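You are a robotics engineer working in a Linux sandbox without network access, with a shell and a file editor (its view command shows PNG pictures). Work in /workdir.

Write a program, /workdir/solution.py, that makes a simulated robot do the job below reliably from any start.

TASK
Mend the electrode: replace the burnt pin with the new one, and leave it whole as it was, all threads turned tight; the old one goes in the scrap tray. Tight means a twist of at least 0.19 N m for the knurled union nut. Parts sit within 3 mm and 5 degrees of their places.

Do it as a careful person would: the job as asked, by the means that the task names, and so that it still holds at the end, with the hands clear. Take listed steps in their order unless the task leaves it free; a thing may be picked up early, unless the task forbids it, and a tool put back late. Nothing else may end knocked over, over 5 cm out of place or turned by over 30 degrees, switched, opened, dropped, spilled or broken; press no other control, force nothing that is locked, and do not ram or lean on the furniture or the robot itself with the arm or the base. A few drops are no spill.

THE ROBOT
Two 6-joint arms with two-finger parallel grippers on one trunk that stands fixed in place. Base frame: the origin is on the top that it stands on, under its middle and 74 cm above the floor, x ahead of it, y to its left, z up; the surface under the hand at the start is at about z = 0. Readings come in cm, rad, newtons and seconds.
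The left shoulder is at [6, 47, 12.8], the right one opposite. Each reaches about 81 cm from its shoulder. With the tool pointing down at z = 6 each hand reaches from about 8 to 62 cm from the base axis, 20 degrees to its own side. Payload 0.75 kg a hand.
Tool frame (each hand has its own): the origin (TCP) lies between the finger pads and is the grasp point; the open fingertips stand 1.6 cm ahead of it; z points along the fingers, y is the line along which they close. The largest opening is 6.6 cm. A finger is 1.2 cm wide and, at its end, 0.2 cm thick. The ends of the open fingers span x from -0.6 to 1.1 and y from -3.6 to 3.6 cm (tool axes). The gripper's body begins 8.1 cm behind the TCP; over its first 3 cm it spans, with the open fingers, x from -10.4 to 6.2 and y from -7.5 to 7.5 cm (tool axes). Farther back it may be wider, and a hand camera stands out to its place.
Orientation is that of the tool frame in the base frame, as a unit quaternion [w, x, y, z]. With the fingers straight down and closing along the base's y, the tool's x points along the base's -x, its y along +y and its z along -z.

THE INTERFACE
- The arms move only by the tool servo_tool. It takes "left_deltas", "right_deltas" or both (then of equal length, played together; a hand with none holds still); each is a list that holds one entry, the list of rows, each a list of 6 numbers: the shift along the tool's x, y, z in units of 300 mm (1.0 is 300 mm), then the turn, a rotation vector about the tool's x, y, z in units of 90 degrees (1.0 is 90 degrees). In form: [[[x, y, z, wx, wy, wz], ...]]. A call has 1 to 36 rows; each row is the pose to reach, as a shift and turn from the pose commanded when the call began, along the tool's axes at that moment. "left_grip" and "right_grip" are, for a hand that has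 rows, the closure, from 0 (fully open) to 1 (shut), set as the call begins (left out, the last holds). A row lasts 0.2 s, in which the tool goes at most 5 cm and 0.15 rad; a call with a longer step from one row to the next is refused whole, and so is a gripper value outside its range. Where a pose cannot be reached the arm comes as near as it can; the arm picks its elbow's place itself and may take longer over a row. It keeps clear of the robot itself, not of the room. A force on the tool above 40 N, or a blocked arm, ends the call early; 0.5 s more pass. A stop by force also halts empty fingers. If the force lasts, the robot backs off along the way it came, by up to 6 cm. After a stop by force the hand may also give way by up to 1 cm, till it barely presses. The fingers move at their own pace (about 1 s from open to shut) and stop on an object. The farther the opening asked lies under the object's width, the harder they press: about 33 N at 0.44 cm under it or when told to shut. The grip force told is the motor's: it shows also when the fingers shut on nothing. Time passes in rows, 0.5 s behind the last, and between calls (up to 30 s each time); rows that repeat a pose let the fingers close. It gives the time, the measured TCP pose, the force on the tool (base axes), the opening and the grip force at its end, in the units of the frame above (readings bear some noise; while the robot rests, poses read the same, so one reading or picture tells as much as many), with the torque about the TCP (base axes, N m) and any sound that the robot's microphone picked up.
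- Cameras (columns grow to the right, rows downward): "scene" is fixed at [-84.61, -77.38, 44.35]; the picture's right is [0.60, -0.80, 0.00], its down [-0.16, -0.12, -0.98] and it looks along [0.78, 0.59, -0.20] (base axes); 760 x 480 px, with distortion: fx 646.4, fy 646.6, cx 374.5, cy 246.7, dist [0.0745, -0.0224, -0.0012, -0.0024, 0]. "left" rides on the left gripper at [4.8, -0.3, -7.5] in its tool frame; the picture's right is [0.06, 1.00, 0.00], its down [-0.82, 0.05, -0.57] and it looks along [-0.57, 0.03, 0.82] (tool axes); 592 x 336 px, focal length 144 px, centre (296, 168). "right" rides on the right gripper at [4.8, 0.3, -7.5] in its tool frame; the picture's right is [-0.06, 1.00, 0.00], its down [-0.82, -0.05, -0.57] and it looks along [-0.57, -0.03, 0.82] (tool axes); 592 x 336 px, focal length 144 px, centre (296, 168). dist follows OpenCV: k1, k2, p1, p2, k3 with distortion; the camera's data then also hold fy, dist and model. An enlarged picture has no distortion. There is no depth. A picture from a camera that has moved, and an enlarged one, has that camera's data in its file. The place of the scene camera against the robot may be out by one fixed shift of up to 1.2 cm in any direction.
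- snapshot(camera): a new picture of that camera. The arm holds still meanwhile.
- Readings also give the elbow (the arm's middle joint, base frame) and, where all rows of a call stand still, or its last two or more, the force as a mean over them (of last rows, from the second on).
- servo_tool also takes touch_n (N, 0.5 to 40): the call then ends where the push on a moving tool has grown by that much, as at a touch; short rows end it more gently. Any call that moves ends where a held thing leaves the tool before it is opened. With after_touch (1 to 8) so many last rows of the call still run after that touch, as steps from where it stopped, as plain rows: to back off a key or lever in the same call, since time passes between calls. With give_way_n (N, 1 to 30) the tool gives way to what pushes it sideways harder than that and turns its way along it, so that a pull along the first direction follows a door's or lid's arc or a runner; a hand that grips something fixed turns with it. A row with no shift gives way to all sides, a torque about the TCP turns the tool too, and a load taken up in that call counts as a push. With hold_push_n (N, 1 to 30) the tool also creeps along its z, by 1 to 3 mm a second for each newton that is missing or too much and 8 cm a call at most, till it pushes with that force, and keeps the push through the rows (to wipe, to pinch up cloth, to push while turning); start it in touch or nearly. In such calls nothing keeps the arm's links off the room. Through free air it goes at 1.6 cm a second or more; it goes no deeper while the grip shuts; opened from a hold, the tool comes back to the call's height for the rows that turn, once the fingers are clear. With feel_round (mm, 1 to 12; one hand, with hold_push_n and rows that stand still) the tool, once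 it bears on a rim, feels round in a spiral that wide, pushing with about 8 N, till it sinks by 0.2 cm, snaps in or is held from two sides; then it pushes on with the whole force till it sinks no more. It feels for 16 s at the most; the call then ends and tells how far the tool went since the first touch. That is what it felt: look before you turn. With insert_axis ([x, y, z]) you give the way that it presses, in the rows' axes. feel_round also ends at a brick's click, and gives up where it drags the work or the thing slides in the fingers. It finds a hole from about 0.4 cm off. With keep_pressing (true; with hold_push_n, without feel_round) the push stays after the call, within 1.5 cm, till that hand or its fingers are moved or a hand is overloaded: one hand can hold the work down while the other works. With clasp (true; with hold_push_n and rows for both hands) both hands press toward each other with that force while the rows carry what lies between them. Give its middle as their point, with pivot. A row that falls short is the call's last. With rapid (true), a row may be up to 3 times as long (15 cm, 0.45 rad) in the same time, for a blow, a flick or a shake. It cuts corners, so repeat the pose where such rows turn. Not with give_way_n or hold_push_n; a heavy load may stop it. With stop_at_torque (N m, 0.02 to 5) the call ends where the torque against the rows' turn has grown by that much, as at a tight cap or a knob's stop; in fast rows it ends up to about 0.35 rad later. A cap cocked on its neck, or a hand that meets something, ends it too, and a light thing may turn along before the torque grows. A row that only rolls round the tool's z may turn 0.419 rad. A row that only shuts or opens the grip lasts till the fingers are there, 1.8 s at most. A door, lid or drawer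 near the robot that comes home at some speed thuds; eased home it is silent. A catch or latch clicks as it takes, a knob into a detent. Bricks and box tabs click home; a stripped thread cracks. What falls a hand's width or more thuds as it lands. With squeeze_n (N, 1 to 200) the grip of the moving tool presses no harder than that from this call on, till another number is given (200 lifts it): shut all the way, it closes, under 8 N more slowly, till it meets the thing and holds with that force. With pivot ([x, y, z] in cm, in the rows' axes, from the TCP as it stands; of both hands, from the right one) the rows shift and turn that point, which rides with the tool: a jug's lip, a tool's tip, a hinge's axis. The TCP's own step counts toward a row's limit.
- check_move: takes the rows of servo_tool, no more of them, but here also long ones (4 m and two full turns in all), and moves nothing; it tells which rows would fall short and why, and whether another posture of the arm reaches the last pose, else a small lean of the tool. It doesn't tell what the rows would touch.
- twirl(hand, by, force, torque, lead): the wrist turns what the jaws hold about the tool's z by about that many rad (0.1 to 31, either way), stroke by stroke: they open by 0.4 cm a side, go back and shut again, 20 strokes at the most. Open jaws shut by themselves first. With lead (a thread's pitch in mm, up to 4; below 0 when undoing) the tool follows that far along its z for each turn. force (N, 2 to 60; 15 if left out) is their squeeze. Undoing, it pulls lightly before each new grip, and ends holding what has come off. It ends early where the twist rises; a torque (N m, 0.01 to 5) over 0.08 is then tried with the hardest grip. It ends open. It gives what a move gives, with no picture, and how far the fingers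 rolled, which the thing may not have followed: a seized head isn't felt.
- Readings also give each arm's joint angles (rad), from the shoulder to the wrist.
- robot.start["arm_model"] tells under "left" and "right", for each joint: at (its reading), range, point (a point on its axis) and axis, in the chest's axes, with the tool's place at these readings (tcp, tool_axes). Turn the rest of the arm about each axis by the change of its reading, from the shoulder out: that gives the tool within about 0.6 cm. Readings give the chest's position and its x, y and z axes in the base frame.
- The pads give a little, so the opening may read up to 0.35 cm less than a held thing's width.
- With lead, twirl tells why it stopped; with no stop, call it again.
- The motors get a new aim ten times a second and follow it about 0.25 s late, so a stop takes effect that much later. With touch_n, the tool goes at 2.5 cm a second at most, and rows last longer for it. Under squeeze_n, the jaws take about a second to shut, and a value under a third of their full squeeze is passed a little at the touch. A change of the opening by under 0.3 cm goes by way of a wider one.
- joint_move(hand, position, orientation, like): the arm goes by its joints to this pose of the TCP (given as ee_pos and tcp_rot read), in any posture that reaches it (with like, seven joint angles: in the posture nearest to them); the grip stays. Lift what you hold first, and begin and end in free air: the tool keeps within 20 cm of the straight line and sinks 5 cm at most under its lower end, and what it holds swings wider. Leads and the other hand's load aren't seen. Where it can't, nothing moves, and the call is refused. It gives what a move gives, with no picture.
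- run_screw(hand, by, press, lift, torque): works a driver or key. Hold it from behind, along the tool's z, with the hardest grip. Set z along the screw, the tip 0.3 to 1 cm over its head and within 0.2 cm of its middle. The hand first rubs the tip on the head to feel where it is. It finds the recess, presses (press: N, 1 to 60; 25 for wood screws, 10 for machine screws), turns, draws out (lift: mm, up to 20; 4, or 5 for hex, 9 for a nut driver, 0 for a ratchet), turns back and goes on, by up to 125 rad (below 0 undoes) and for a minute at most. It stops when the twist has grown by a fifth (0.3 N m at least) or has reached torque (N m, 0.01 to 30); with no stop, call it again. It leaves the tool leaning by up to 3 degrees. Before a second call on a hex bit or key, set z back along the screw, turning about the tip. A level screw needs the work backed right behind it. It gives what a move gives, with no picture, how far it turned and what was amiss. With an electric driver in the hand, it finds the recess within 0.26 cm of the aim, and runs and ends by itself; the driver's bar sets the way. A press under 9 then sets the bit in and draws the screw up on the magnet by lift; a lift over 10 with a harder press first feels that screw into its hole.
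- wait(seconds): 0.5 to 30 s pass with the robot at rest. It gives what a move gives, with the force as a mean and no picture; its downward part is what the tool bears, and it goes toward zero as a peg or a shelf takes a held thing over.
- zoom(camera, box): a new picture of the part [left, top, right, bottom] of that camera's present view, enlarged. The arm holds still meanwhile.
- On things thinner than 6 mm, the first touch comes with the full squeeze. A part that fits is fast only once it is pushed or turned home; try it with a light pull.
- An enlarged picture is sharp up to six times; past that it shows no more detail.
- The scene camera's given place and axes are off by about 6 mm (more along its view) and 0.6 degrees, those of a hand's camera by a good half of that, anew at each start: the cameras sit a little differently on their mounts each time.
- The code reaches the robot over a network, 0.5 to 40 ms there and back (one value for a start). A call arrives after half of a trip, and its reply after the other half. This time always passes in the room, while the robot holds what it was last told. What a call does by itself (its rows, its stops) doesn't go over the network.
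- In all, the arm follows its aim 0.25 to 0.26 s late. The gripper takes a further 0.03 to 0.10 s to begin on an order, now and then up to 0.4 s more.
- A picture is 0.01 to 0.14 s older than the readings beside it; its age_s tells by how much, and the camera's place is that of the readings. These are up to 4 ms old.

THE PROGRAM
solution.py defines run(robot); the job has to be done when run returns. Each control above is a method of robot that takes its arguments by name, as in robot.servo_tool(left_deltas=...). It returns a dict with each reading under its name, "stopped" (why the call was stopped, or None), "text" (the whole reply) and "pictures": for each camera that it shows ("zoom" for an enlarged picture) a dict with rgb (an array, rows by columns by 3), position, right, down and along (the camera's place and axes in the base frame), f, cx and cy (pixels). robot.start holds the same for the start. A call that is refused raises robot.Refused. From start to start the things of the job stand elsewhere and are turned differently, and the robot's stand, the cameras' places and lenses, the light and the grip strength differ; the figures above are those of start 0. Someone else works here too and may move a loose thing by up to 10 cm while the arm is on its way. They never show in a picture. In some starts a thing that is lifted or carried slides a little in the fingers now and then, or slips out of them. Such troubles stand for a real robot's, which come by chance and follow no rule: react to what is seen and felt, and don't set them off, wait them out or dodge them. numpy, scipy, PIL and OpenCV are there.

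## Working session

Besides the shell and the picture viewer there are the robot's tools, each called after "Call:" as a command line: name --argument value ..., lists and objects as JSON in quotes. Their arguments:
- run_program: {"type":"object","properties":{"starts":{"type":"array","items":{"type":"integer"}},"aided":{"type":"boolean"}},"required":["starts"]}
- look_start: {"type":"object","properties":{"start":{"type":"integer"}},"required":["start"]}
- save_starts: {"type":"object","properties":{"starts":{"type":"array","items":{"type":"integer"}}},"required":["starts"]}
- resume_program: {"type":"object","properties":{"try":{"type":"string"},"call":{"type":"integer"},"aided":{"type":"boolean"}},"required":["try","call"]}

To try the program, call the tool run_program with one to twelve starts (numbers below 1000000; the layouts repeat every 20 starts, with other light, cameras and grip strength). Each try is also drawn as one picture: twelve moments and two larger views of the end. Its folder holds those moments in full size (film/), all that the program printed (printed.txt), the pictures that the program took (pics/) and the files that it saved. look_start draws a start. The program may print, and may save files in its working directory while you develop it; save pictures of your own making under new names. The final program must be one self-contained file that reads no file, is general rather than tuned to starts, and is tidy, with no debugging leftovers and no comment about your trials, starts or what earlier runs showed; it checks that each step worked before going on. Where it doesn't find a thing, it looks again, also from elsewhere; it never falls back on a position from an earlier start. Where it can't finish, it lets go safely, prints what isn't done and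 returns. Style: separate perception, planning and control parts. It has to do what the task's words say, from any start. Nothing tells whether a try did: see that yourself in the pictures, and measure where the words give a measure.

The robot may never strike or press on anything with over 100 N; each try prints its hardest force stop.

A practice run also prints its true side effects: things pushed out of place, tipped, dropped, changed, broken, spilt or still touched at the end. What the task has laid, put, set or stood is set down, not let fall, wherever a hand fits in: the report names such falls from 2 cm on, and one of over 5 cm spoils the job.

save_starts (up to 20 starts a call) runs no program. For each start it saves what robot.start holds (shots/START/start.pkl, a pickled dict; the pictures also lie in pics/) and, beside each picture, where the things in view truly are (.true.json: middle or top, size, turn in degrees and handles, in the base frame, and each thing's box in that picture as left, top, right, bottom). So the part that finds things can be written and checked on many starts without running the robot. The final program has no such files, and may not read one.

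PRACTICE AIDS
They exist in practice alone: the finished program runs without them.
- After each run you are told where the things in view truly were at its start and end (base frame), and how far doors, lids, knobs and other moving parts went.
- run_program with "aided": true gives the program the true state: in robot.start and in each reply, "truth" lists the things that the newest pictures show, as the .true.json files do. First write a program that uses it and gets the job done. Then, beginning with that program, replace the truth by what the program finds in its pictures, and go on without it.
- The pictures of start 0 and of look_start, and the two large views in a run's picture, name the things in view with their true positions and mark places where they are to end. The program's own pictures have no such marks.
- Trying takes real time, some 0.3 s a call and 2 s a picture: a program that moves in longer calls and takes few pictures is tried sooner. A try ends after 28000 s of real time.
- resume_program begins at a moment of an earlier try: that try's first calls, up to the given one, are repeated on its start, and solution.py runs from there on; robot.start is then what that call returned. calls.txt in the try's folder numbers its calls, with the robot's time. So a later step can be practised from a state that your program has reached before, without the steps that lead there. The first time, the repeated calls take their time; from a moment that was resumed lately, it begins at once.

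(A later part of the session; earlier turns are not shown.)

Call:
run_program --starts '[120,122,123,124,125,126,127,128]' --aided true

```text
start 120: the program ran to its end; ended at 744 s after 383 calls; force stops 0; side effects: none; picture: runs/025_start120/film.png
truly, at the start (base frame, cm): new pin middle [18.1, -18.8, 2.9], turned -78.0 degrees; electrode head middle [8.0, -10.0, 8.4], turned -90.0 degrees; knurled union nut middle [8.0, -10.0, 7.7], turned -90.0 degrees; burnt pin middle [8.0, -10.0, 8.4], turned -90.0 degrees; pin stand middle [7.5, -26.5, 1.0], turned -90.0 degrees; leaflet middle [33.1, -1.4, 13.3], turned -91.0 degrees
truly, at the end (base frame, cm): new pin middle [23.8, -34.0, 2.9], turned -42.0 degrees; electrode head middle [14.9, -27.1, 1.4], turned 157.0 degrees; knurled union nut middle [-2.9, -10.9, 1.0], turned 72.0 degrees; burnt pin middle [8.9, 10.5, 1.1], turned 161.0 degrees; scrap tray top [8.5, 12.5, 0.4], turned -87.0 degrees; pin stand middle [7.5, -26.5, 1.0], turned -90.0 degrees; leaflet middle [33.1, -1.4, 13.3], turned -91.0 degrees
Trouble: the right arm fell short of its goal.
Trouble: the right arm fell short of its goal.
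Trouble: the right arm fell short of its goal.
Trouble: the right arm fell short of its goal.
Trouble: the right arm fell short of its goal.
Trouble: the right arm fell short of its goal.
Trouble: the right arm fell short of its goal.
Trouble: the right arm fell short of its goal.
RESULT union nut False 23 0
RESULT electrode head True 98 0
RESULT burnt pin True 61 95
Trouble: the right arm fell short of its goal.
RESULT new pin True 178 0

start 122: the program ran to its end; ended at 1364 s after 600 calls; force stops 1, the hardest at 43 N; side effects: none; picture: runs/025_start122/film.png
truly, at the start (base frame, cm): new pin middle [22.8, -8.3, 2.9], turned 165.0 degrees; electrode head middle [13.0, -10.0, 8.4], turned -90.0 degrees; knurled union nut middle [13.0, -10.0, 7.7], turned -90.0 degrees; burnt pin middle [13.0, -10.0, 8.4], turned -90.0 degrees; scrap tray top [13.5, 12.5, 0.4], turned -87.0 degrees; leaflet middle [40.8, -8.4, 13.3], turned -91.0 degrees; scrap tray middle [13.5, 12.5, 1.5], turned -87.0 degrees; pin stand middle [12.5, -26.5, 1.0], turned -90.0 degrees
truly, at the end (base frame, cm): new pin middle [21.7, -22.9, 2.9], turned -133.0 degrees; electrode head middle [4.8, -22.6, 1.4], turned 18.0 degrees; knurled union nut middle [28.9, -7.6, 1.0], turned -164.0 degrees; burnt pin middle [13.9, 11.2, 1.1], turned 16.0 degrees; scrap tray top [13.5, 12.5, 0.4], turned -87.0 degrees; pin stand middle [12.5, -26.5, 1.0], turned -90.0 degrees; leaflet middle [40.8, -8.4, 13.3], turned -91.0 degrees
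Trouble: there is no room on the table.
Trouble: there is no room on the table.
Trouble: there is no room on the table.
Trouble: there is no room on the table.
Trouble: there is no room on the table.
Trouble: there is no room on the table.
Trouble: there is no room on the table.
Trouble: there is no room on the table.
RESULT union nut False 508 0
Trouble: the right arm was stopped: stopped in row 7 (right hand): the force on the tool passed its limit at 43 N (the readings are from after the stop); the commanded pose is now the measured one.
Trouble: the right arm fell short of its goal.
Trouble: the right arm fell short of its goal.
RESULT electrode head True 233 0
RESULT burnt pin True 65 95
RESULT new pin True 179 0

start 123: the program ran to its end; ended at 736 s after 381 calls; force stops 0; side effects: none; picture: runs/025_start123/film.png
truly, at the start (base frame, cm): new pin middle [8.2, -33.5, 2.9], turned -41.0 degrees; electrode head middle [8.0, -10.0, 8.4], turned -90.0 degrees; knurled union nut middle [8.0, -10.0, 7.7], turned -90.0 degrees; burnt pin middle [8.0, -10.0, 8.4], turned -90.0 degrees; pin stand middle [7.5, -26.5, 1.0], turned -90.0 degrees
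truly, at the end (base frame, cm): new pin middle [17.1, -27.9, 2.9], turned 115.0 degrees; electrode head middle [18.0, -19.9, 1.4], turned -49.0 degrees; knurled union nut middle [18.9, -10.7, 1.0], turned -11.0 degrees; pin stand middle [7.5, -26.5, 1.0], turned -90.0 degrees; leaflet middle [42.8, 0.2, 13.3], turned -91.0 degrees
RESULT union nut True 47 0
RESULT electrode head True 142 0
RESULT burnt pin True 59 95
RESULT new pin True 124 0

start 124: the program ran to its end; ended at 1331 s after 512 calls; force stops 0; side effects: none; picture: runs/025_start124/film.png
truly, at the start (base frame, cm): new pin middle [3.9, -26.7, 2.9], turned -141.0 degrees; electrode head middle [13.0, -10.0, 8.4], turned -90.0 degrees; knurled union nut middle [13.0, -10.0, 7.7], turned -90.0 degrees; burnt pin middle [13.0, -10.0, 8.4], turned -90.0 degrees; scrap tray top [13.5, 12.5, 0.4], turned -87.0 degrees; pin stand middle [12.5, -26.5, 1.0], turned -90.0 degrees; leaflet middle [44.4, -7.1, 13.3], turned -69.0 degrees
truly, at the end (base frame, cm): new pin middle [25.1, 0.4, 0.7], turned 171.0 degrees; electrode head middle [20.9, -24.1, 1.4], turned -94.0 degrees; knurled union nut middle [23.9, -15.9, 1.0], turned -120.0 degrees; burnt pin middle [13.6, 11.5, 1.1], turned 164.0 degrees; scrap tray top [13.5, 12.5, 0.4], turned -87.0 degrees; leaflet middle [44.4, -7.1, 13.3], turned -69.0 degrees; scrap tray middle [13.5, 12.5, 1.5], turned -87.0 degrees; pin stand middle [12.5, -26.5, 1.0], turned -90.0 degrees
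RESULT union nut True 203 0
RESULT electrode head True 46 0
RESULT burnt pin True 58 95
Trouble: there is no room on the table.
Trouble: there is no room on the table.
Trouble: there is no room on the table.
Trouble: there is no room on the table.
Trouble: there is no room on the table.
Trouble: there is no room on the table.
Trouble: there is no room on the table.
Trouble: there is no room on the table.
RESULT new pin False 642 95

start 125: the program ran to its end; ended at 810 s after 393 calls; force stops 0; side effects: none; picture: runs/025_start125/film.png
truly, at the start (base frame, cm): new pin middle [1.6, -22.3, 2.9], turned -176.0 degrees; electrode head middle [8.0, -10.0, 8.4], turned -90.0 degrees; knurled union nut middle [8.0, -10.0, 7.7], turned -90.0 degrees; burnt pin middle [8.0, -10.0, 8.4], turned -90.0 degrees; leaflet middle [38.1, -13.9, 13.3], turned -107.0 degrees; pin stand middle [7.5, -26.5, 1.0], turned -90.0 degrees
truly, at the end (base frame, cm): new pin middle [16.3, -23.1, 2.9], turned -34.0 degrees; electrode head middle [13.8, -7.9, 1.4], turned -20.0 degrees; knurled union nut middle [17.0, -2.7, 1.0], turned -138.0 degrees; burnt pin middle [8.5, 11.2, 1.1], turned 2.0 degrees; pin stand middle [7.5, -26.5, 1.0], turned -90.0 degrees; leaflet middle [33.5, -2.0, 13.3], turned -125.0 degrees
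RESULT union nut True 122 0
RESULT electrode head True 49 0
RESULT burnt pin True 62 95
RESULT new pin True 198 0

start 126: the program ran to its end; ended at 837 s after 425 calls; force stops 0; side effects: none; picture: runs/025_start126/film.png
truly, at the start (base frame, cm): new pin middle [21.6, -22.5, 2.9], turned -117.0 degrees; electrode head middle [13.0, -10.0, 8.4], turned -90.0 degrees; knurled union nut middle [13.0, -10.0, 7.7], turned -90.0 degrees; burnt pin middle [13.0, -10.0, 8.4], turned -90.0 degrees; scrap tray top [13.5, 12.5, 0.4], turned -87.0 degrees; leaflet middle [40.9, -10.7, 13.3], turned -84.0 degrees; pin stand middle [12.5, -26.5, 1.0], turned -90.0 degrees
truly, at the end (base frame, cm): new pin middle [21.2, -22.1, 2.9], turned -130.0 degrees; electrode head middle [5.2, -24.3, 1.4], turned -32.0 degrees; knurled union nut middle [21.3, -29.9, 1.0], turned 78.0 degrees; burnt pin middle [14.1, 11.6, 1.1], turned 1.0 degrees; scrap tray top [13.5, 12.5, 0.4], turned -87.0 degrees; pin stand middle [12.5, -26.5, 1.0], turned -90.0 degrees; leaflet middle [40.9, -10.7, 13.3], turned -84.0 degrees
Trouble: the place on the table is no longer free.
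Trouble: the place on the table is no longer free.
RESULT union nut True 119 0
RESULT electrode head True 167 0
RESULT burnt pin True 60 95
RESULT new pin True 120 0

start 127: the program ran to its end; ended at 1267 s after 513 calls; force stops 1, the hardest at 41 N; side effects: none; picture: runs/025_start127/film.png
truly, at the start (base frame, cm): new pin middle [17.3, -19.6, 2.9], turned 48.0 degrees; electrode head middle [13.0, 0.0, 8.4], turned -90.0 degrees; knurled union nut middle [13.0, 0.0, 7.7], turned -90.0 degrees; burnt pin middle [13.0, 0.0, 8.4], turned -90.0 degrees; scrap tray top [13.5, 22.5, 0.4], turned -87.0 degrees; leaflet middle [37.9, -1.8, 13.3], turned -71.0 degrees; scrap tray middle [13.5, 22.5, 1.5], turned -87.0 degrees; pin stand middle [12.5, -16.5, 1.0], turned -90.0 degrees
truly, at the end (base frame, cm): new pin middle [20.6, -20.0, 2.9], turned -133.0 degrees; electrode head middle [23.9, -1.6, 1.3], turned -70.0 degrees; knurled union nut middle [14.7, -26.1, 1.0], turned -7.0 degrees; burnt pin middle [13.6, 21.8, 1.1], turned 20.0 degrees; scrap tray top [13.5, 22.5, 0.4], turned -87.0 degrees; pin stand middle [12.5, -16.5, 1.0], turned -90.0 degrees; leaflet middle [37.9, -1.8, 13.3], turned -71.0 degrees; scrap tray middle [13.5, 22.5, 1.5], turned -87.0 degrees
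Trouble: the union nut slipped out of the fingers.
RESULT union nut True 157 0
Trouble: there is no room on the table.
Trouble: there is no room on the table.
Trouble: there is no room on the table.
Trouble: there is no room on the table.
Trouble: there is no room on the table.
Trouble: there is no room on the table.
Trouble: there is no room on the table.
Trouble: there is no room on the table.
RESULT electrode head False 547 100
RESULT burnt pin True 58 95
Trouble: the right arm fell short of its goal.
RESULT new pin True 129 0

start 128: the program ran to its end; ended at 886 s after 439 calls; force stops 0; side effects: none; picture: runs/025_start128/film.png
truly, at the start (base frame, cm): new pin middle [11.5, -4.1, 2.9], turned 36.0 degrees; electrode head middle [23.0, -10.0, 8.4], turned -90.0 degrees; knurled union nut middle [23.0, -10.0, 7.7], turned -90.0 degrees; burnt pin middle [23.0, -10.0, 8.4], turned -90.0 degrees; scrap tray top [23.5, 12.5, 0.4], turned -87.0 degrees; scrap tray middle [23.5, 12.5, 1.5], turned -87.0 degrees; leaflet middle [48.9, -14.7, 13.3], turned -105.0 degrees; pin stand middle [22.5, -26.5, 1.0], turned -90.0 degrees
truly, at the end (base frame, cm): new pin middle [14.9, 1.9, 2.9], turned -157.0 degrees; electrode head middle [13.1, -20.1, 1.4], turned -33.0 degrees; knurled union nut middle [12.0, -11.2, 1.0], turned 35.0 degrees; burnt pin middle [23.4, 11.4, 1.1], turned -10.0 degrees; scrap tray top [23.5, 12.5, 0.4], turned -87.0 degrees; scrap tray middle [23.5, 12.5, 1.5], turned -87.0 degrees; pin stand middle [22.5, -26.5, 1.0], turned -90.0 degrees; leaflet middle [48.9, -14.7, 13.3], turned -105.0 degrees
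RESULT union nut True 154 0
Trouble: the electrode head is no longer where it was.
RESULT electrode head True 118 0
RESULT burnt pin True 57 95
RESULT new pin True 160 0
```

```bash
cd /workdir && ls && ls runs && wc -l src/* && cat dev/build.sh && cat dev/y2.py
```

```text
__pycache__
dev
pics
runs
shots
solution.py
src
start0
002_start0
003_start10
004_start10
004_start17
005_start17
005_start3
006_start17
007_start17
008_start17
009_start17
010_start17
010_start3
011_start0
011_start12
011_start17
012_start20
012_start21
012_start22
012_start23
012_start24
012_start25
012_start26
012_start27
012_start28
012_start29
013_start30
013_start31
013_start32
013_start33
013_start34
013_start35
013_start36
013_start37
013_start38
013_start39
014_start40
014_start54
014_start56
014_start57
015_start54
016_start54
017_start40
017_start56
017_start61
017_start62
017_start63
017_start67
017_start68
017_start70
018_start40
018_start56
018_start61
018_start62
018_start63
018_start67
019_start40
019_start56
019_start62
019_start63
020_start81
020_start82
020_start83
020_start84
020_start85
020_start86
020_start87
020_start88
020_start89
020_start90
021_start100
021_start91
021_start92
021_start93
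021_start94
021_start95
021_start96
021_start97
021_start98
021_start99
022_start91
023_start101
023_start102
023_start103
023_start104
023_start106
023_start107
023_start108
023_start110
023_start112
023_start113
023_start117
023_start119
024_start120
024_start121
025_start120
025_start122
025_start123
025_start124
025_start125
025_start126
025_start127
025_start128
    7 src/00_head.py
  154 src/10_geometry.py
  180 src/20_edges.py
   56 src/30_models.py
   99 src/32_parts.py
  238 src/35_finding.py
   82 src/40_calibration.py
  269 src/50_planning.py
  165 src/60_arm.py
  103 src/70_eye.py
  444 src/80_job.py
   15 src/90_run.py
 1812 total
#!/bin/bash
cd /workdir; cat src/*.py dev/dbg.py "$@" > solution.py; python3 -m py_compile solution.py
def run(robot):
    job = Job(robot); arm, eye, plan = job.arm, job.eye, job.plan
    rng = np.random.default_rng(int(abs(robot.start['right_joint angles'][1]) * 1e6) + int(robot.start['pictures']['scene']['rgb'].sum()))
    for s in (job.park_idle_arm, job.find_welder, job.calibrate): s()
    names = {NUT: 'knurled union nut', HEAD: 'electrode head', BURNT_PIN: 'burnt pin', NEW_PIN: 'new pin'}
    def stand(part):
        job.clear_electrode_of(part)
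        if arm.part: job.set_down()
        job.fetch(part); job.set_down(); job.search(part)
    for part in (NUT, HEAD, BURNT_PIN, NEW_PIN):
        try:
            job.clear_electrode_of(part)
            if not arm.part: job.fetch(part)
            for _ in range(50):
                place = rng.uniform(7, 14) * direction(rng.uniform(-180, 60))
                if eye.map.room_at(place) > 3 and eye.map.room_from_tall[eye.map.index(place)] > 6 and norm((place - plan.trunk())[:2]) > 14: break
            job.go(plan.within_reach(tool_over(place + rng.uniform(10, 14) * UP, plan.azimuth(place) + rng.uniform(-60, 60), rng.uniform(5, 35))))
            arm.open()
            drop = Dropped(part, arm.pose()[:3, 3])
        except Dropped as t:
            debug('TROUBLE', t); drop = t
        except Trouble as t:
            debug('TROUBLE', t); print('setup', t); break
        job.link.call('wait', seconds=2)
        job.look_after(drop)
        checkpoint(job.link, job, 'dropped ' + part.name)
        t0 = job.link.readings['time']; a = truth(job.link, names[part])
        ok = job.attempt(job.scrap_burnt_pin) if part is BURNT_PIN else job.attempt(stand, part)
        b = truth(job.link, names[part])
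        debug('RESULT', part.name, ok, round(job.link.readings['time'] - t0), b and (b['centre'], b['tilt'])); print('RESULT', part.name, ok, round(job.link.readings['time'] - t0), b and b['tilt'])
        if arm.part or part in job.on_electrode: break
    job.attempt(job.withdraw)
```

```bash
cd /workdir && cat src/00_head.py src/10_geometry.py src/32_parts.py
```

```text
"""Mends the nut welder's lower electrode: nut off, head off, burnt pin out, and back with the new pin."""

from dataclasses import dataclass

import cv2
import numpy as np
from scipy.spatial.transform import Rotation


# --------------------------------------------------------------------------------------------------
# Geometry
# --------------------------------------------------------------------------------------------------

inv = np.linalg.inv
norm = np.linalg.norm
UP = np.array([0.0, 0.0, 1.0])
AXIS = np.zeros(3)  # the origin of the bench frame: the table under the electrode


def unit(v):
    return np.asarray(v, float) / (norm(v) + 1e-12)


def rotation(rotvec):
    return cv2.Rodrigues(np.asarray(rotvec, float))[0]


def rotvec_of(R):
    return Rotation.from_matrix(R).as_rotvec()


def pose(position=(0, 0, 0), R=np.eye(3)):
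    T = np.eye(4)
    T[:3, :3], T[:3, 3] = R, position
    return T


def twist(x):
    """The pose for a shift x[:3] and a rotation vector x[3:]."""
    return pose(x[:3], rotation(x[3:6]))


def untwist(T):
    return np.r_[T[:3, 3], rotvec_of(T[:3, :3])]


def apply(T, points):
    return np.asarray(points, float) @ T[:3, :3].T + T[:3, 3]


def shifted(T, shift):
    return pose(T[:3, 3] + shift, T[:3, :3])


def difference(A, B):
    """Shift and rotation vector, in the outer frame, that lead from A to B."""
    return np.r_[B[:3, 3] - A[:3, 3], rotvec_of(B[:3, :3] @ A[:3, :3].T)]


def between(A, B, share):
    d = difference(A, B) * share
    return pose(A[:3, 3] + d[:3], rotation(d[3:]) @ A[:3, :3])


def turn_onto(a, b):
    """The smallest rotation that takes direction a to direction b."""
    axis = np.cross(unit(a), unit(b))
    if norm(axis) < 1e-9 and np.dot(a, b) < 0:
        return rotation(np.pi * unit(np.cross(a, (0.6, 0.8, 0.1))))
    return rotation(unit(axis) * np.arctan2(norm(axis), unit(a) @ unit(b)))


def angle_between(a, b):
    return np.degrees(np.arccos(np.clip(unit(a) @ unit(b), -1, 1)))


def heading_of(v):
    return np.degrees(np.arctan2(v[1], v[0]))


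def direction(heading):
    return np.array([np.cos(np.radians(heading)), np.sin(np.radians(heading)), 0.0])


def wrap(degrees):
    return (degrees + 180.0) % 360.0 - 180.0


def hand_down(position, heading, lean=0.0):
    """Tool pose with the fingers down, the camera facing the heading and the tips leant that way."""
    R = rotation(UP * np.radians(heading)) @ rotation((0, -np.radians(lean), 0)) @ np.diag([-1.0, 1, -1])
    return pose(position, R)


class Kinematics:
    """The arm as its maker describes it: six joints, in the base frame."""

    JOINTS = [0, 1, 3, 4, 5, 6]

    def __init__(self, model, chest):
        self.at = np.array(model["at"])[self.JOINTS]
        self.limits = np.array(model["range"])[self.JOINTS]
        self.points = apply(chest, np.array(model["point"])[self.JOINTS])
        self.axes = np.array([chest[:3, :3] @ unit(model["axis"][j]) for j in self.JOINTS])
        u, _, v = np.linalg.svd(np.array(model["tool_axes"]).T)
        self.tool = chest @ pose(model["tcp"], u @ v)
        self.shoulder, elbow, wrist = self.points[[1, 2, 4]]
        self.reach = norm(elbow - self.shoulder) + norm(wrist - elbow)
        self.hand_length = norm(self.tool[:3, 3] - wrist)

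    def chain(self, q):
        """Tool pose, and each joint's point and axis."""
        T, points, axes = np.eye(4), [], []
        for point, axis, angle in zip(self.points, self.axes, q - self.at):
            points.append(apply(T, point))
            axes.append(T[:3, :3] @ axis)
            R = rotation(axis * angle)
            T = T @ pose(point - R @ point, R)
        return T @ self.tool, np.array(points), np.array(axes)

    def forward(self, q):
        return self.chain(q)[0]

    def allows(self, q, margin=0.06):
        return q is not None and bool(np.all((q > self.limits[:, 0] + margin) & (q < self.limits[:, 1] - margin)))

    def step(self, q, change, damping):
        """The change of the angles q that shifts and turns the tool by a little."""
        T, points, axes = self.chain(q)
        weight = np.array([1, 1, 1, 20, 20, 20.0])
        J = np.c_[np.cross(axes, T[:3, 3] - points), axes] * weight
        return np.linalg.solve(J @ J.T + damping * np.eye(6), J @ (change * weight))

    def placed(self, q, position, back=0.0):
        """The angles q, the first three changed so that a point behind the tool's origin gets to a position."""
        q = np.array(q, float)
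        for _ in range(25):
            T, points, axes = self.chain(q)
            point = T[:3, 3] - back * T[:3, 2]
            if norm(position - point) < 1e-4:
                return q
            step = np.linalg.solve(np.cross(axes[:3], point - points[:3]).T, position - point)
            q[:3] += step * min(1.0, 0.4 / np.abs(step).max())
        return None

    def inverse(self, T):
        """The joint angles that reach T with the elbow up and the forearm rolled least, or None."""
        wrist = apply(T, (0, 0, -self.hand_length))
        seed = np.r_[np.radians(heading_of(wrist - self.shoulder)), self.at[1:3], 0, 0, 0]
        q = self.placed(seed, wrist, self.hand_length) if norm(wrist - self.shoulder) < self.reach else None
        if q is None:
            return None
        straight, _, axes = self.chain(q)
        basis = np.array([axes[3], axes[4], np.cross(axes[3], axes[4])])
        M = basis @ T[:3, :3] @ straight[:3, :3].T @ basis.T
        sense = -np.sign(M[2, 0]) or 1.0
        q[3:] = (np.arctan2(sense * M[1, 0], -sense * M[2, 0]), sense * np.arccos(np.clip(M[0, 0], -1, 1)),
                 np.arctan2(sense * M[0, 1], sense * M[0, 2]) * np.sign(axes[3] @ axes[5]))
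        for _ in range(4):
            q += self.step(q, difference(self.forward(q), T), damping=0.1)
        return q


class Part:
    """A turned part. Its frame has the origin in the middle of its foot, and z along its axis.

    The profile runs from the inside of the foot outward and up. The faces are the profile's lines whose
    rims stand out against their darker neighbours, and a groove is a dark ring between two heights.
    Rests tells the tilts at which the part can lie, each with the point of the axis to take it by.
    Upright, it is held with the tool's origin at grip above the foot, and the fingers then read the
    width. Seat is the height of its foot in the welder.
    """

    CELL = 0.02

    def __init__(self, name, colour, contrast, profile, faces, rests, grip, width, seat, groove=()):
        self.name, self.colour, self.contrast, self.faces, self.groove = name, colour, contrast, faces, groove
        self.rests, self.grip, self.width, self.seat = rests, grip, width, seat
        self.profile = np.array(profile, float)
        self.radius, self.height = self.profile.max(0)
        section = np.zeros((int(self.height / self.CELL) + 9, int(self.radius / self.CELL) + 9), np.uint8)
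        cv2.fillPoly(section, [np.round(self.profile / self.CELL + (0, 4)).astype(np.int32)], 1)
        self.section = cv2.erode(section, np.ones((5, 5), np.uint8))

    def at_rest(self, middle, tilt, heading):
        """Its pose when it lies on the table with its middle over a place."""
        R = rotation(UP * np.radians(heading)) @ rotation((0, np.radians(tilt), 0))
        foot = np.asarray(middle, float) - R[:, 2] * self.height / 2
        foot[2] = self.depth(R[:, 2])
        return pose(foot, R)

    def middle(self, P):
        return apply(P, UP * self.height / 2)

    def depth(self, axis):
        """How far the part reaches below the middle of its foot when its axis has that direction."""
        return (self.profile @ (norm(axis[:2]), -axis[2])).max()

    def diameter(self, height):
        return 2 * self.CELL * (np.flatnonzero(self.section[int(height / self.CELL) + 4]).max() + 2)

    def hull(self):
        return np.vstack([circle(self.radius + 0.1, z, ANY, 12)[:, :3] for z in (-0.6, self.height)])

    def silhouette(self, picture, P):
        rims = [circle(radius, z, ANY, 20)[:, :3] for radius, z in self.profile[1:-1]]
        pixels = np.round(np.clip(picture.pixels_of(apply(P, rims)), -2000, 2000) * 4).astype(np.int32)
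        image = np.zeros_like(picture.masked)
        for pair in zip(pixels, pixels[1:]):
            cv2.fillConvexPoly(image, cv2.convexHull(np.vstack(pair)), 1, cv2.LINE_8, 2)
        return (image > 0) & (picture.masked == 0)

    def hides(self, points, eye):
        way = (eye - points) / norm(eye - points, axis=1)[:, None]
        march = points[:, None] + np.arange(0.1, 6.0, 0.1)[None, :, None] * way[:, None]
        rows = np.clip(np.round(march[..., 2] / self.CELL).astype(int) + 4, 0, len(self.section) - 1)
        columns = np.minimum((norm(march[..., :2], axis=2) / self.CELL).astype(int), self.section.shape[1] - 1)
        return self.section[rows, columns].any(1)

    def outline(self, eye):
        lines = np.roll(self.profile, -1, 0) - self.profile
        normals = np.c_[lines[:, 1], -lines[:, 0]] / norm(lines, axis=1)[:, None]
        rows = []
        for k, (radius, z) in enumerate(self.profile):
            if radius > 0 and lines[k - 1] @ normals[k] > 0:
                rim = circle(radius, z, self.contrast, int(16 + 16 * radius))
                before, after = (rim[:, 6:9] * n[0] + UP * n[1] for n in (normals[k - 1], normals[k]))
                facing = [((eye - rim[:, :3]) * n).sum(1) > 0 for n in (before, after)]
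                rim[:, 6:9] = before + after
                rows.append(rim[facing[0] != facing[1]])
                if k in self.faces or k - 1 in self.faces:
                    rim[:, 6:] = np.c_[before if k in self.faces else after, np.tile(BRIGHT, (len(rim), 1))]
                    rows.append(rim[facing[0] & facing[1]])
            if normals[k, 0] > 0.5 and lines[k, 1] > 0.25:
                cosine = (radius - normals[k, 1] * (eye[2] - z) / normals[k, 0]) / (norm(eye[:2]) + 1e-9)
                for side in (-1, 1) if abs(cosine) < 1 else ():
                    out = direction(heading_of(eye) + side * np.degrees(np.arccos(cosine)))
                    ends = [out * r + UP * height for r, height in (self.profile[k], self.profile[k] + lines[k])]
                    rows.append(segment(*ends, out, self.contrast, int(2 + 5 * lines[k, 1])))
        for z, side in zip(self.groove, (-1, 1)):
            rim = circle(self.radius, z, DARK, 60)
            way = eye - rim[:, :3]
            rim, square_on = np.c_[rim[:, :6], np.tile(np.r_[side * UP, DARK], (60, 1))], (rim[:, 6:9] * way).sum(1)
            rows.append(rim[square_on > 0.6 * norm(way, axis=1)])
        rows = np.vstack(rows)
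        return rows[~self.hides(rows[:, :3], eye)]


NUT_PROFILE = [(1.55, 0), (2.01, 0), (2.1, 0.1), (2.1, 1.92), (1.29, 1.95), (1.29, 1.3), (1.55, 1.3)]
HEAD_PROFILE = [(0.55, 0), (0.72, 0), (0.8, 0.08), (0.8, 0.5), (1.5, 0.5), (1.5, 0.93), (1.2, 1), (1.2, 2.62),
                (1.13, 2.7), (0.58, 2.7)]
PIN_PROFILE = [(0, 0), (0.76, 0), (0.82, 0.06), (0.82, 1.45), (0.5, 1.6), (0.5, 4.85), (0.4, 5.3), (0.17, 5.75),
               (0, 5.75)]

NUT = Part("union nut", "brass", (0.1, 0, 1), NUT_PROFILE, (0, 3), {0: 1.1, 90: 1.1, 180: 0.9},
           grip=1.9, width=4.03, seat=6.7, groove=(1.29, 1.43))
HEAD = Part("electrode head", "copper", (0.1, 0.7, 0.5), HEAD_PROFILE, (8,), {0: 2.0, 36: 2.0, 100: 2.2, 180: 0.75},
            grip=2.9, width=2.22, seat=7.0)
NEW_PIN = Part("new pin", "cream", (0.7, 0, 1.5), PIN_PROFILE, (7,), {0: 3.4, 95: 2.8}, grip=4.4, width=0.87, seat=5.5)
BURNT_PIN = Part("burnt pin", "brown", ANY, PIN_PROFILE, (), {0: 3.4, 95: 2.8}, grip=4.6, width=0.87, seat=5.5)
```

```bash
cd /workdir && cat src/50_planning.py
```

```text
# --------------------------------------------------------------------------------------------------
# Planning
# --------------------------------------------------------------------------------------------------

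class Trouble(Exception):
    """A step did not work."""


class Dropped(Trouble):
    """The fingers have lost what they held."""

    def __init__(self, part, place):
        super().__init__(f"the {part.name} slipped out of the fingers")
        self.part, self.place = part, place


FULL_OPENING = 6.6
PAD_MIDDLE = np.array([0.2, 0, 0])   # where an upright part's axis is to pass, in the tool's frame
PAD_END = np.array([0.35, 0, 1.0])   # where the axis of a part that is to be turned is to pass
BODY = np.array([(x, y, z) for x, half in ((-10.4, 3), (-7, 4), (-3, 7.5), (0, 7.5), (3, 7.5), (6.2, 4))
                 for y in np.linspace(-half, half, 5) for z in (-8.3, -11)]
                + [(x, y, z) for x in (-3, 3) for y in (-3, 3) for z in (-16, -22)])
CARRY_HEIGHT = 16.0                  # of the tool; whatever it holds then clears the electrode
SAFE_HEIGHT = 31.0                   # of the tool; it then clears all that stands on the table
LEANS = sorted(range(-30, 60, 3), key=abs)  # of the fingers, away from the shoulder
LEAN_BACK, LEAN_OUT = -35, 53        # the most that the hand can lean with its fingertips on the table


def fingertips(T, opening):
    return apply(T, [(x, side * (opening / 2 + 0.1), 1.6) for side in (-1, 1) for x in (-0.15, 0.86)])


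def tip_height(T):
    return fingertips(T, 0)[:, 2].min()


def tool_over(place, heading, lean=0.0):
    """The tool pose that has the middle of its pads at a place."""
    return hand_down(place, heading, lean) @ pose(-PAD_MIDDLE)


def tool_holding(held, foot, heading, lean=0.0):
    """The tool pose that stands a part, held at that pose in the tool's frame, with its foot at a place."""
    level = hand_down((0, 0, 0), 0)[:3, :3]
    R = hand_down(foot, heading, lean)[:3, :3] @ level.T @ turn_onto(level @ held[:3, 2], UP) @ level
    return pose(foot - R @ held[:3, 3], R)


def tool_setting(part, held, place, heading, lean):
    """The tool pose that rests a held part, or else the fingertips, on the level of a place, with the part over it."""
    T = hand_down(AXIS, heading, lean)
    P = T @ held
    lowest = min(P[2, 3] - part.depth(P[:3, 2]), tip_height(T) - 0.05)
    return shifted(T, place - np.r_[part.middle(P)[:2], lowest])


def held_axis(held, lean):
    """The direction of a held part's axis when the hand has that lean and the heading zero."""
    return hand_down(AXIS, 0, lean)[:3, :3] @ held[:3, 2]


def turns_needed(tilt):
    """How often a part with that tilt has to be taken up and tipped to stand upright."""
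    return np.ceil(tilt / 100)


def best_rest(part, held):
    """The tilt nearest to upright at which a held part can be laid down, and the hand's lean for it."""
    leans = np.arange(LEAN_BACK, LEAN_OUT + 1)
    tilts = np.array([angle_between(held_axis(held, lean), UP) for lean in leans])
    options = [(turns_needed(rest) + miss / 20 + abs(lean) / 500 + 9 * (miss > 14), rest, lean)
               for rest in part.rests for miss, lean in zip(np.abs(tilts - rest), leans)]
    return min(options)[1:]


@dataclass
class Grasp:
    """The tool's pose and the fingers' opening to take a part, and whether it can then go into the welder."""
    T: np.ndarray
    opening: float
    upright: bool


@dataclass
class Placing:
    """A place on the table, the hand's heading and lean to set a part down there, and the part's tilt then."""
    place: np.ndarray
    heading: float
    lean: float
    tilt: float


class Planner:
    """Chooses poses for one arm from its build and from the map of the table."""

    def __init__(self, calibration, table_map):
        self.calibration, self.kinematics, self.map = calibration, calibration.kinematics, table_map

    def shoulder(self):
        return apply(inv(self.calibration.bench()), self.kinematics.shoulder)

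    def trunk(self):
        return inv(self.calibration.bench())[:3, 3]

    def azimuth(self, place):
        """The heading from the shoulder to a place: with it, the wrist is not rolled."""
        return heading_of(np.asarray(place)[:2] - self.shoulder()[:2])

    def joints(self, T):
        """The joint angles for a pose that lies well within the arm's reach, or None."""
        wrist = apply(T, (0, 0, -self.kinematics.hand_length)) - self.shoulder()
        if 14 < norm(wrist[:2]) and norm(wrist) < 0.975 * self.kinematics.reach:
            q = self.calibration.joints_for(T)
            return q if self.kinematics.allows(q, 0.1) else None
        return None

    def reaches(self, T):
        return self.joints(T) is not None

    def first_reached(self, poses):
        for T in poses:
            if self.reaches(T):
                return T
        raise Trouble("a place is out of the arm's reach")

    def passing_distance(self, start, end):
        """How near a straight way comes to the trunk, seen from above."""
        way, trunk = (end - start)[:2], (self.trunk() - start)[:2]
        return norm(trunk - np.clip(trunk @ unit(way), 0, norm(way)) * unit(way))

    def passes_trunk(self, place):
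        """Whether the arm gets to a place without meeting the trunk."""
        way, trunk = ((point - self.shoulder()) * (1, 1, 0) for point in (place, self.trunk()))
        in_front = np.cross(way, trunk)[2] > 0 or norm(way) < norm(trunk)
        return in_front and self.passing_distance(self.shoulder(), place) > 5

    def before_trunk(self, place):
        while not self.passes_trunk(place):
            place = place + (1.0, 0, 0)
        return place

    def within_reach(self, T):
        """The pose, moved clear of the trunk, with the fingers leant as far as the arm needs to get there."""
        place = self.before_trunk(T[:3, 3])
        across = np.cross(direction(self.azimuth(place)), UP)
        return self.first_reached(pose(place, rotation(across * np.radians(lean)) @ T[:3, :3]) for lean in LEANS)

    def hover(self, place, height, turn=0.0, back=0.0):
        """A pose over a place, or some way back from it so that the camera has it in full view."""
        heading = self.azimuth(place) + turn
        return self.within_reach(tool_over(np.r_[place[:2], height] - back * direction(heading), heading))

    def view(self, place, distance):
        """A pose from which the camera sees a place at some distance, clear of the fingers and their load."""
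        point, place = self.calibration.mount()[:3, 3] + distance * UP, self.before_trunk(place)
        return self.first_reached(hand_down(place, self.azimuth(place), lean) @ pose(-point) for lean in LEANS)

    def route(self, start, goal):
        """Poses that lead to a goal: up clear of the electrode, across with the fingers down, and round the trunk."""
        def over(T):
            return self.within_reach(hand_down(np.r_[T[:2, 3], CARRY_HEIGHT], heading_of(T[:3, 1]) - 90))

        if norm((goal - start)[:2, 3]) < 2 and angle_between(goal[:3, 2], start[:3, 2]) < 20:
            return [goal]
        up, down = ([over(T)] if T[2, 3] < CARRY_HEIGHT - 1.5 else [] for T in (start, goal))
        detour = [self.hover(AXIS, CARRY_HEIGHT)] if self.passing_distance(start[:3, 3], goal[:3, 3]) < 7.5 else []
        return up + detour + down + [goal]

    def approachable(self, place):
        """Whether a place lies within the arm's range, and not in a tall thing."""
        return 8 < norm((place - self.shoulder())[:2]) < 68 and self.map.room_from_tall[self.map.index(place)] > 0

    def crowding(self, T):
        """How near the hand's body comes to tall things, the trunk, the electrode and, low down, to anything."""
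        body = apply(T, BODY)
        from_tall = self.map.room_from_tall[self.map.index(body)] + 0.2 * np.maximum(body[:, 2] - 9, 0)
        from_trunk = norm((body - self.trunk())[:, :2], axis=1)
        from_electrode = np.maximum(norm(body[:, :2], axis=1) - 1, body[:, 2] - 10)
        from_things = np.maximum(self.map.room_at(body), body[:, 2] - 4.5)
        return max(0, 1 - from_tall.min(), 5 - from_trunk.min(), 2 - from_electrode.min(), 2 - from_things.min())

    def awkwardness(self, T):
        """What speaks against working at a pose: crowding, a wrist that is nearly straight, a rolled forearm."""
        postures = [self.joints(T), self.joints(shifted(T, 3 * UP))]
        if any(q is None or abs(q[4]) < 0.2 or abs(q[3]) > 1.0 for q in postures) or not self.passes_trunk(T[:3, 3]):
            return np.inf
        return self.crowding(T) + 5 * max(0, 0.35 - abs(postures[0][4]))

    def grasps(self, part, sighting):
        """All the ways to take a resting part, each with what speaks against it."""
        P, tilt, azimuth = sighting.pose, sighting.tilt, self.azimuth(sighting.pose[:3, 3])
        lying = 0 < tilt < 180
        for step in range(0, 360, 90 if lying else 15):
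            heading = step + (heading_of(P[:3, 2]) if lying else azimuth)
            end_on = lying and step % 180 != 0
            height = part.height / 2 if end_on else part.rests[tilt]
            width = part.height if end_on else part.diameter(height)
            for lean in (0, LEAN_BACK, -18, 12, 24, 36):
                upright = tilt == 0 and lean == 0
                if upright:
                    T = tool_over(apply(P, UP * part.grip), heading)
                else:
                    T = hand_down(apply(P, UP * height), heading, lean) @ pose(-PAD_END)
                    T = shifted(T, UP * max(0, 0.15 - tip_height(T)))
                cost = self.awkwardness(T) + abs(wrap(heading - azimuth)) / 150 + abs(lean) / 60 + 2 * end_on
                if cost < np.inf and not upright and part is not BURNT_PIN:
                    cost += 2 + 2 * turns_needed(best_rest(part, inv(T) @ P)[0])
                for opening in np.minimum((FULL_OPENING, width + 2, width + 1), FULL_OPENING):
                    room = self.map.room_at(fingertips(T, opening)).min() if tip_height(T) < 2.3 else 1.0
                    yield cost + 5 * max(0, 1 - room) + 1.2 / (opening - width), Grasp(T, opening, upright)

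    def grasp(self, part, sighting, failed):
        """The best way to take a resting part; poses that have failed are shunned."""
        def repeats(T):
            return sum(norm(difference(T, other) * (1, 1, 1, 4, 4, 4)) < 1.5 for other in failed)

        cost, grasp = min(((cost + 1.5 * repeats(grasp.T), grasp) for cost, grasp in self.grasps(part, sighting)),
                          key=lambda option: option[0])
        debug("grasp", cost, grasp.T[:3, 3], "turn", wrap(heading_of(grasp.T[:3, 1]) - 90 - self.azimuth(grasp.T[:3, 3])), "lean", angle_between(grasp.T[:3, 2], -UP) * np.sign(-grasp.T[2, 0]), "open", grasp.opening)
        if cost == np.inf:
            raise Trouble(f"the {part.name} is out of the arm's reach")
        return grasp

    def spots(self):
        """Roomy places on the table with what speaks against them; the best, near the welder, come first."""
        places, room, room_from_tall = self.map.places, self.map.room, self.map.room_from_tall
        from_shoulder, from_trunk = (norm((places - point)[:, :2], axis=1) for point in (self.shoulder(), self.trunk()))
        usable = (from_shoulder > 22) & (from_shoulder < 51) & (from_trunk > 14) & (places % 1 == 0).all(1)
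        usable &= (places[:, 0] > self.trunk()[0] + 4) & (room > 2.8) & (room_from_tall > 5)
        cost = 0.08 * norm(places, axis=1) - np.minimum(room, 6) - 0.3 * np.minimum(room_from_tall, 13)
        cost -= 0.1 * np.minimum(places[:, 0] - self.trunk()[0], 14)
        return [(cost[k], places[k]) for k in np.flatnonzero(usable)[np.argsort(cost[usable])]]

    def drawback(self, part, held, placing):
        """What speaks against a placing, and against tipping the part from there if it is not yet upright."""
        poses = [tool_setting(part, held, placing.place, placing.heading, placing.lean)]
        if placing.tilt != 0:
            top = heading_of((poses[0] @ held)[:3, 2]) if placing.tilt < 180 else self.azimuth(placing.place)
            poses.append(hand_down(placing.place + 1.5 * UP, top, LEAN_BACK))
        if self.map.room_at(placing.place) < 2.8 or max(self.crowding(T) for T in poses) > 0.5:
            return np.inf
        return sum(self.awkwardness(T) for T in poses)

    def placing(self, part, held):
        """Where and how to set a held part down, as nearly upright as it goes and with its top outward, or None."""
        tilt, lean = best_rest(part, held)
        turn = np.clip(-heading_of(held_axis(held, lean)), -155, 155) if 0 < tilt < 180 else 0
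        least, best = np.inf, None
        for cost, place in self.spots():
            if cost >= least:
                break
            placing = Placing(place, self.azimuth(place) + turn, lean, tilt)
            cost += 4 * self.drawback(part, held, placing)
            if cost < least:
                least, best = cost, placing
        debug("placing", tilt, lean, turn, least, best and best.place)
        return best

    def tray_pose(self, held, tray):
        """The tool pose that puts a pin on the tray's floor, leaning at least so far that it will lie down inside."""
        heading = self.azimuth(tray)
        for lean in range(0, 58, 3):
            for short in (0.3, 1.3) if 41 < angle_between(held_axis(held, lean), UP) else ():
                T = tool_setting(BURNT_PIN, held, tray - short * direction(heading) + 0.4 * UP, heading, lean)
                if self.reaches(shifted(T, 4 * UP)):
                    return T
        raise Trouble("the scrap tray is out of the arm's reach")
```

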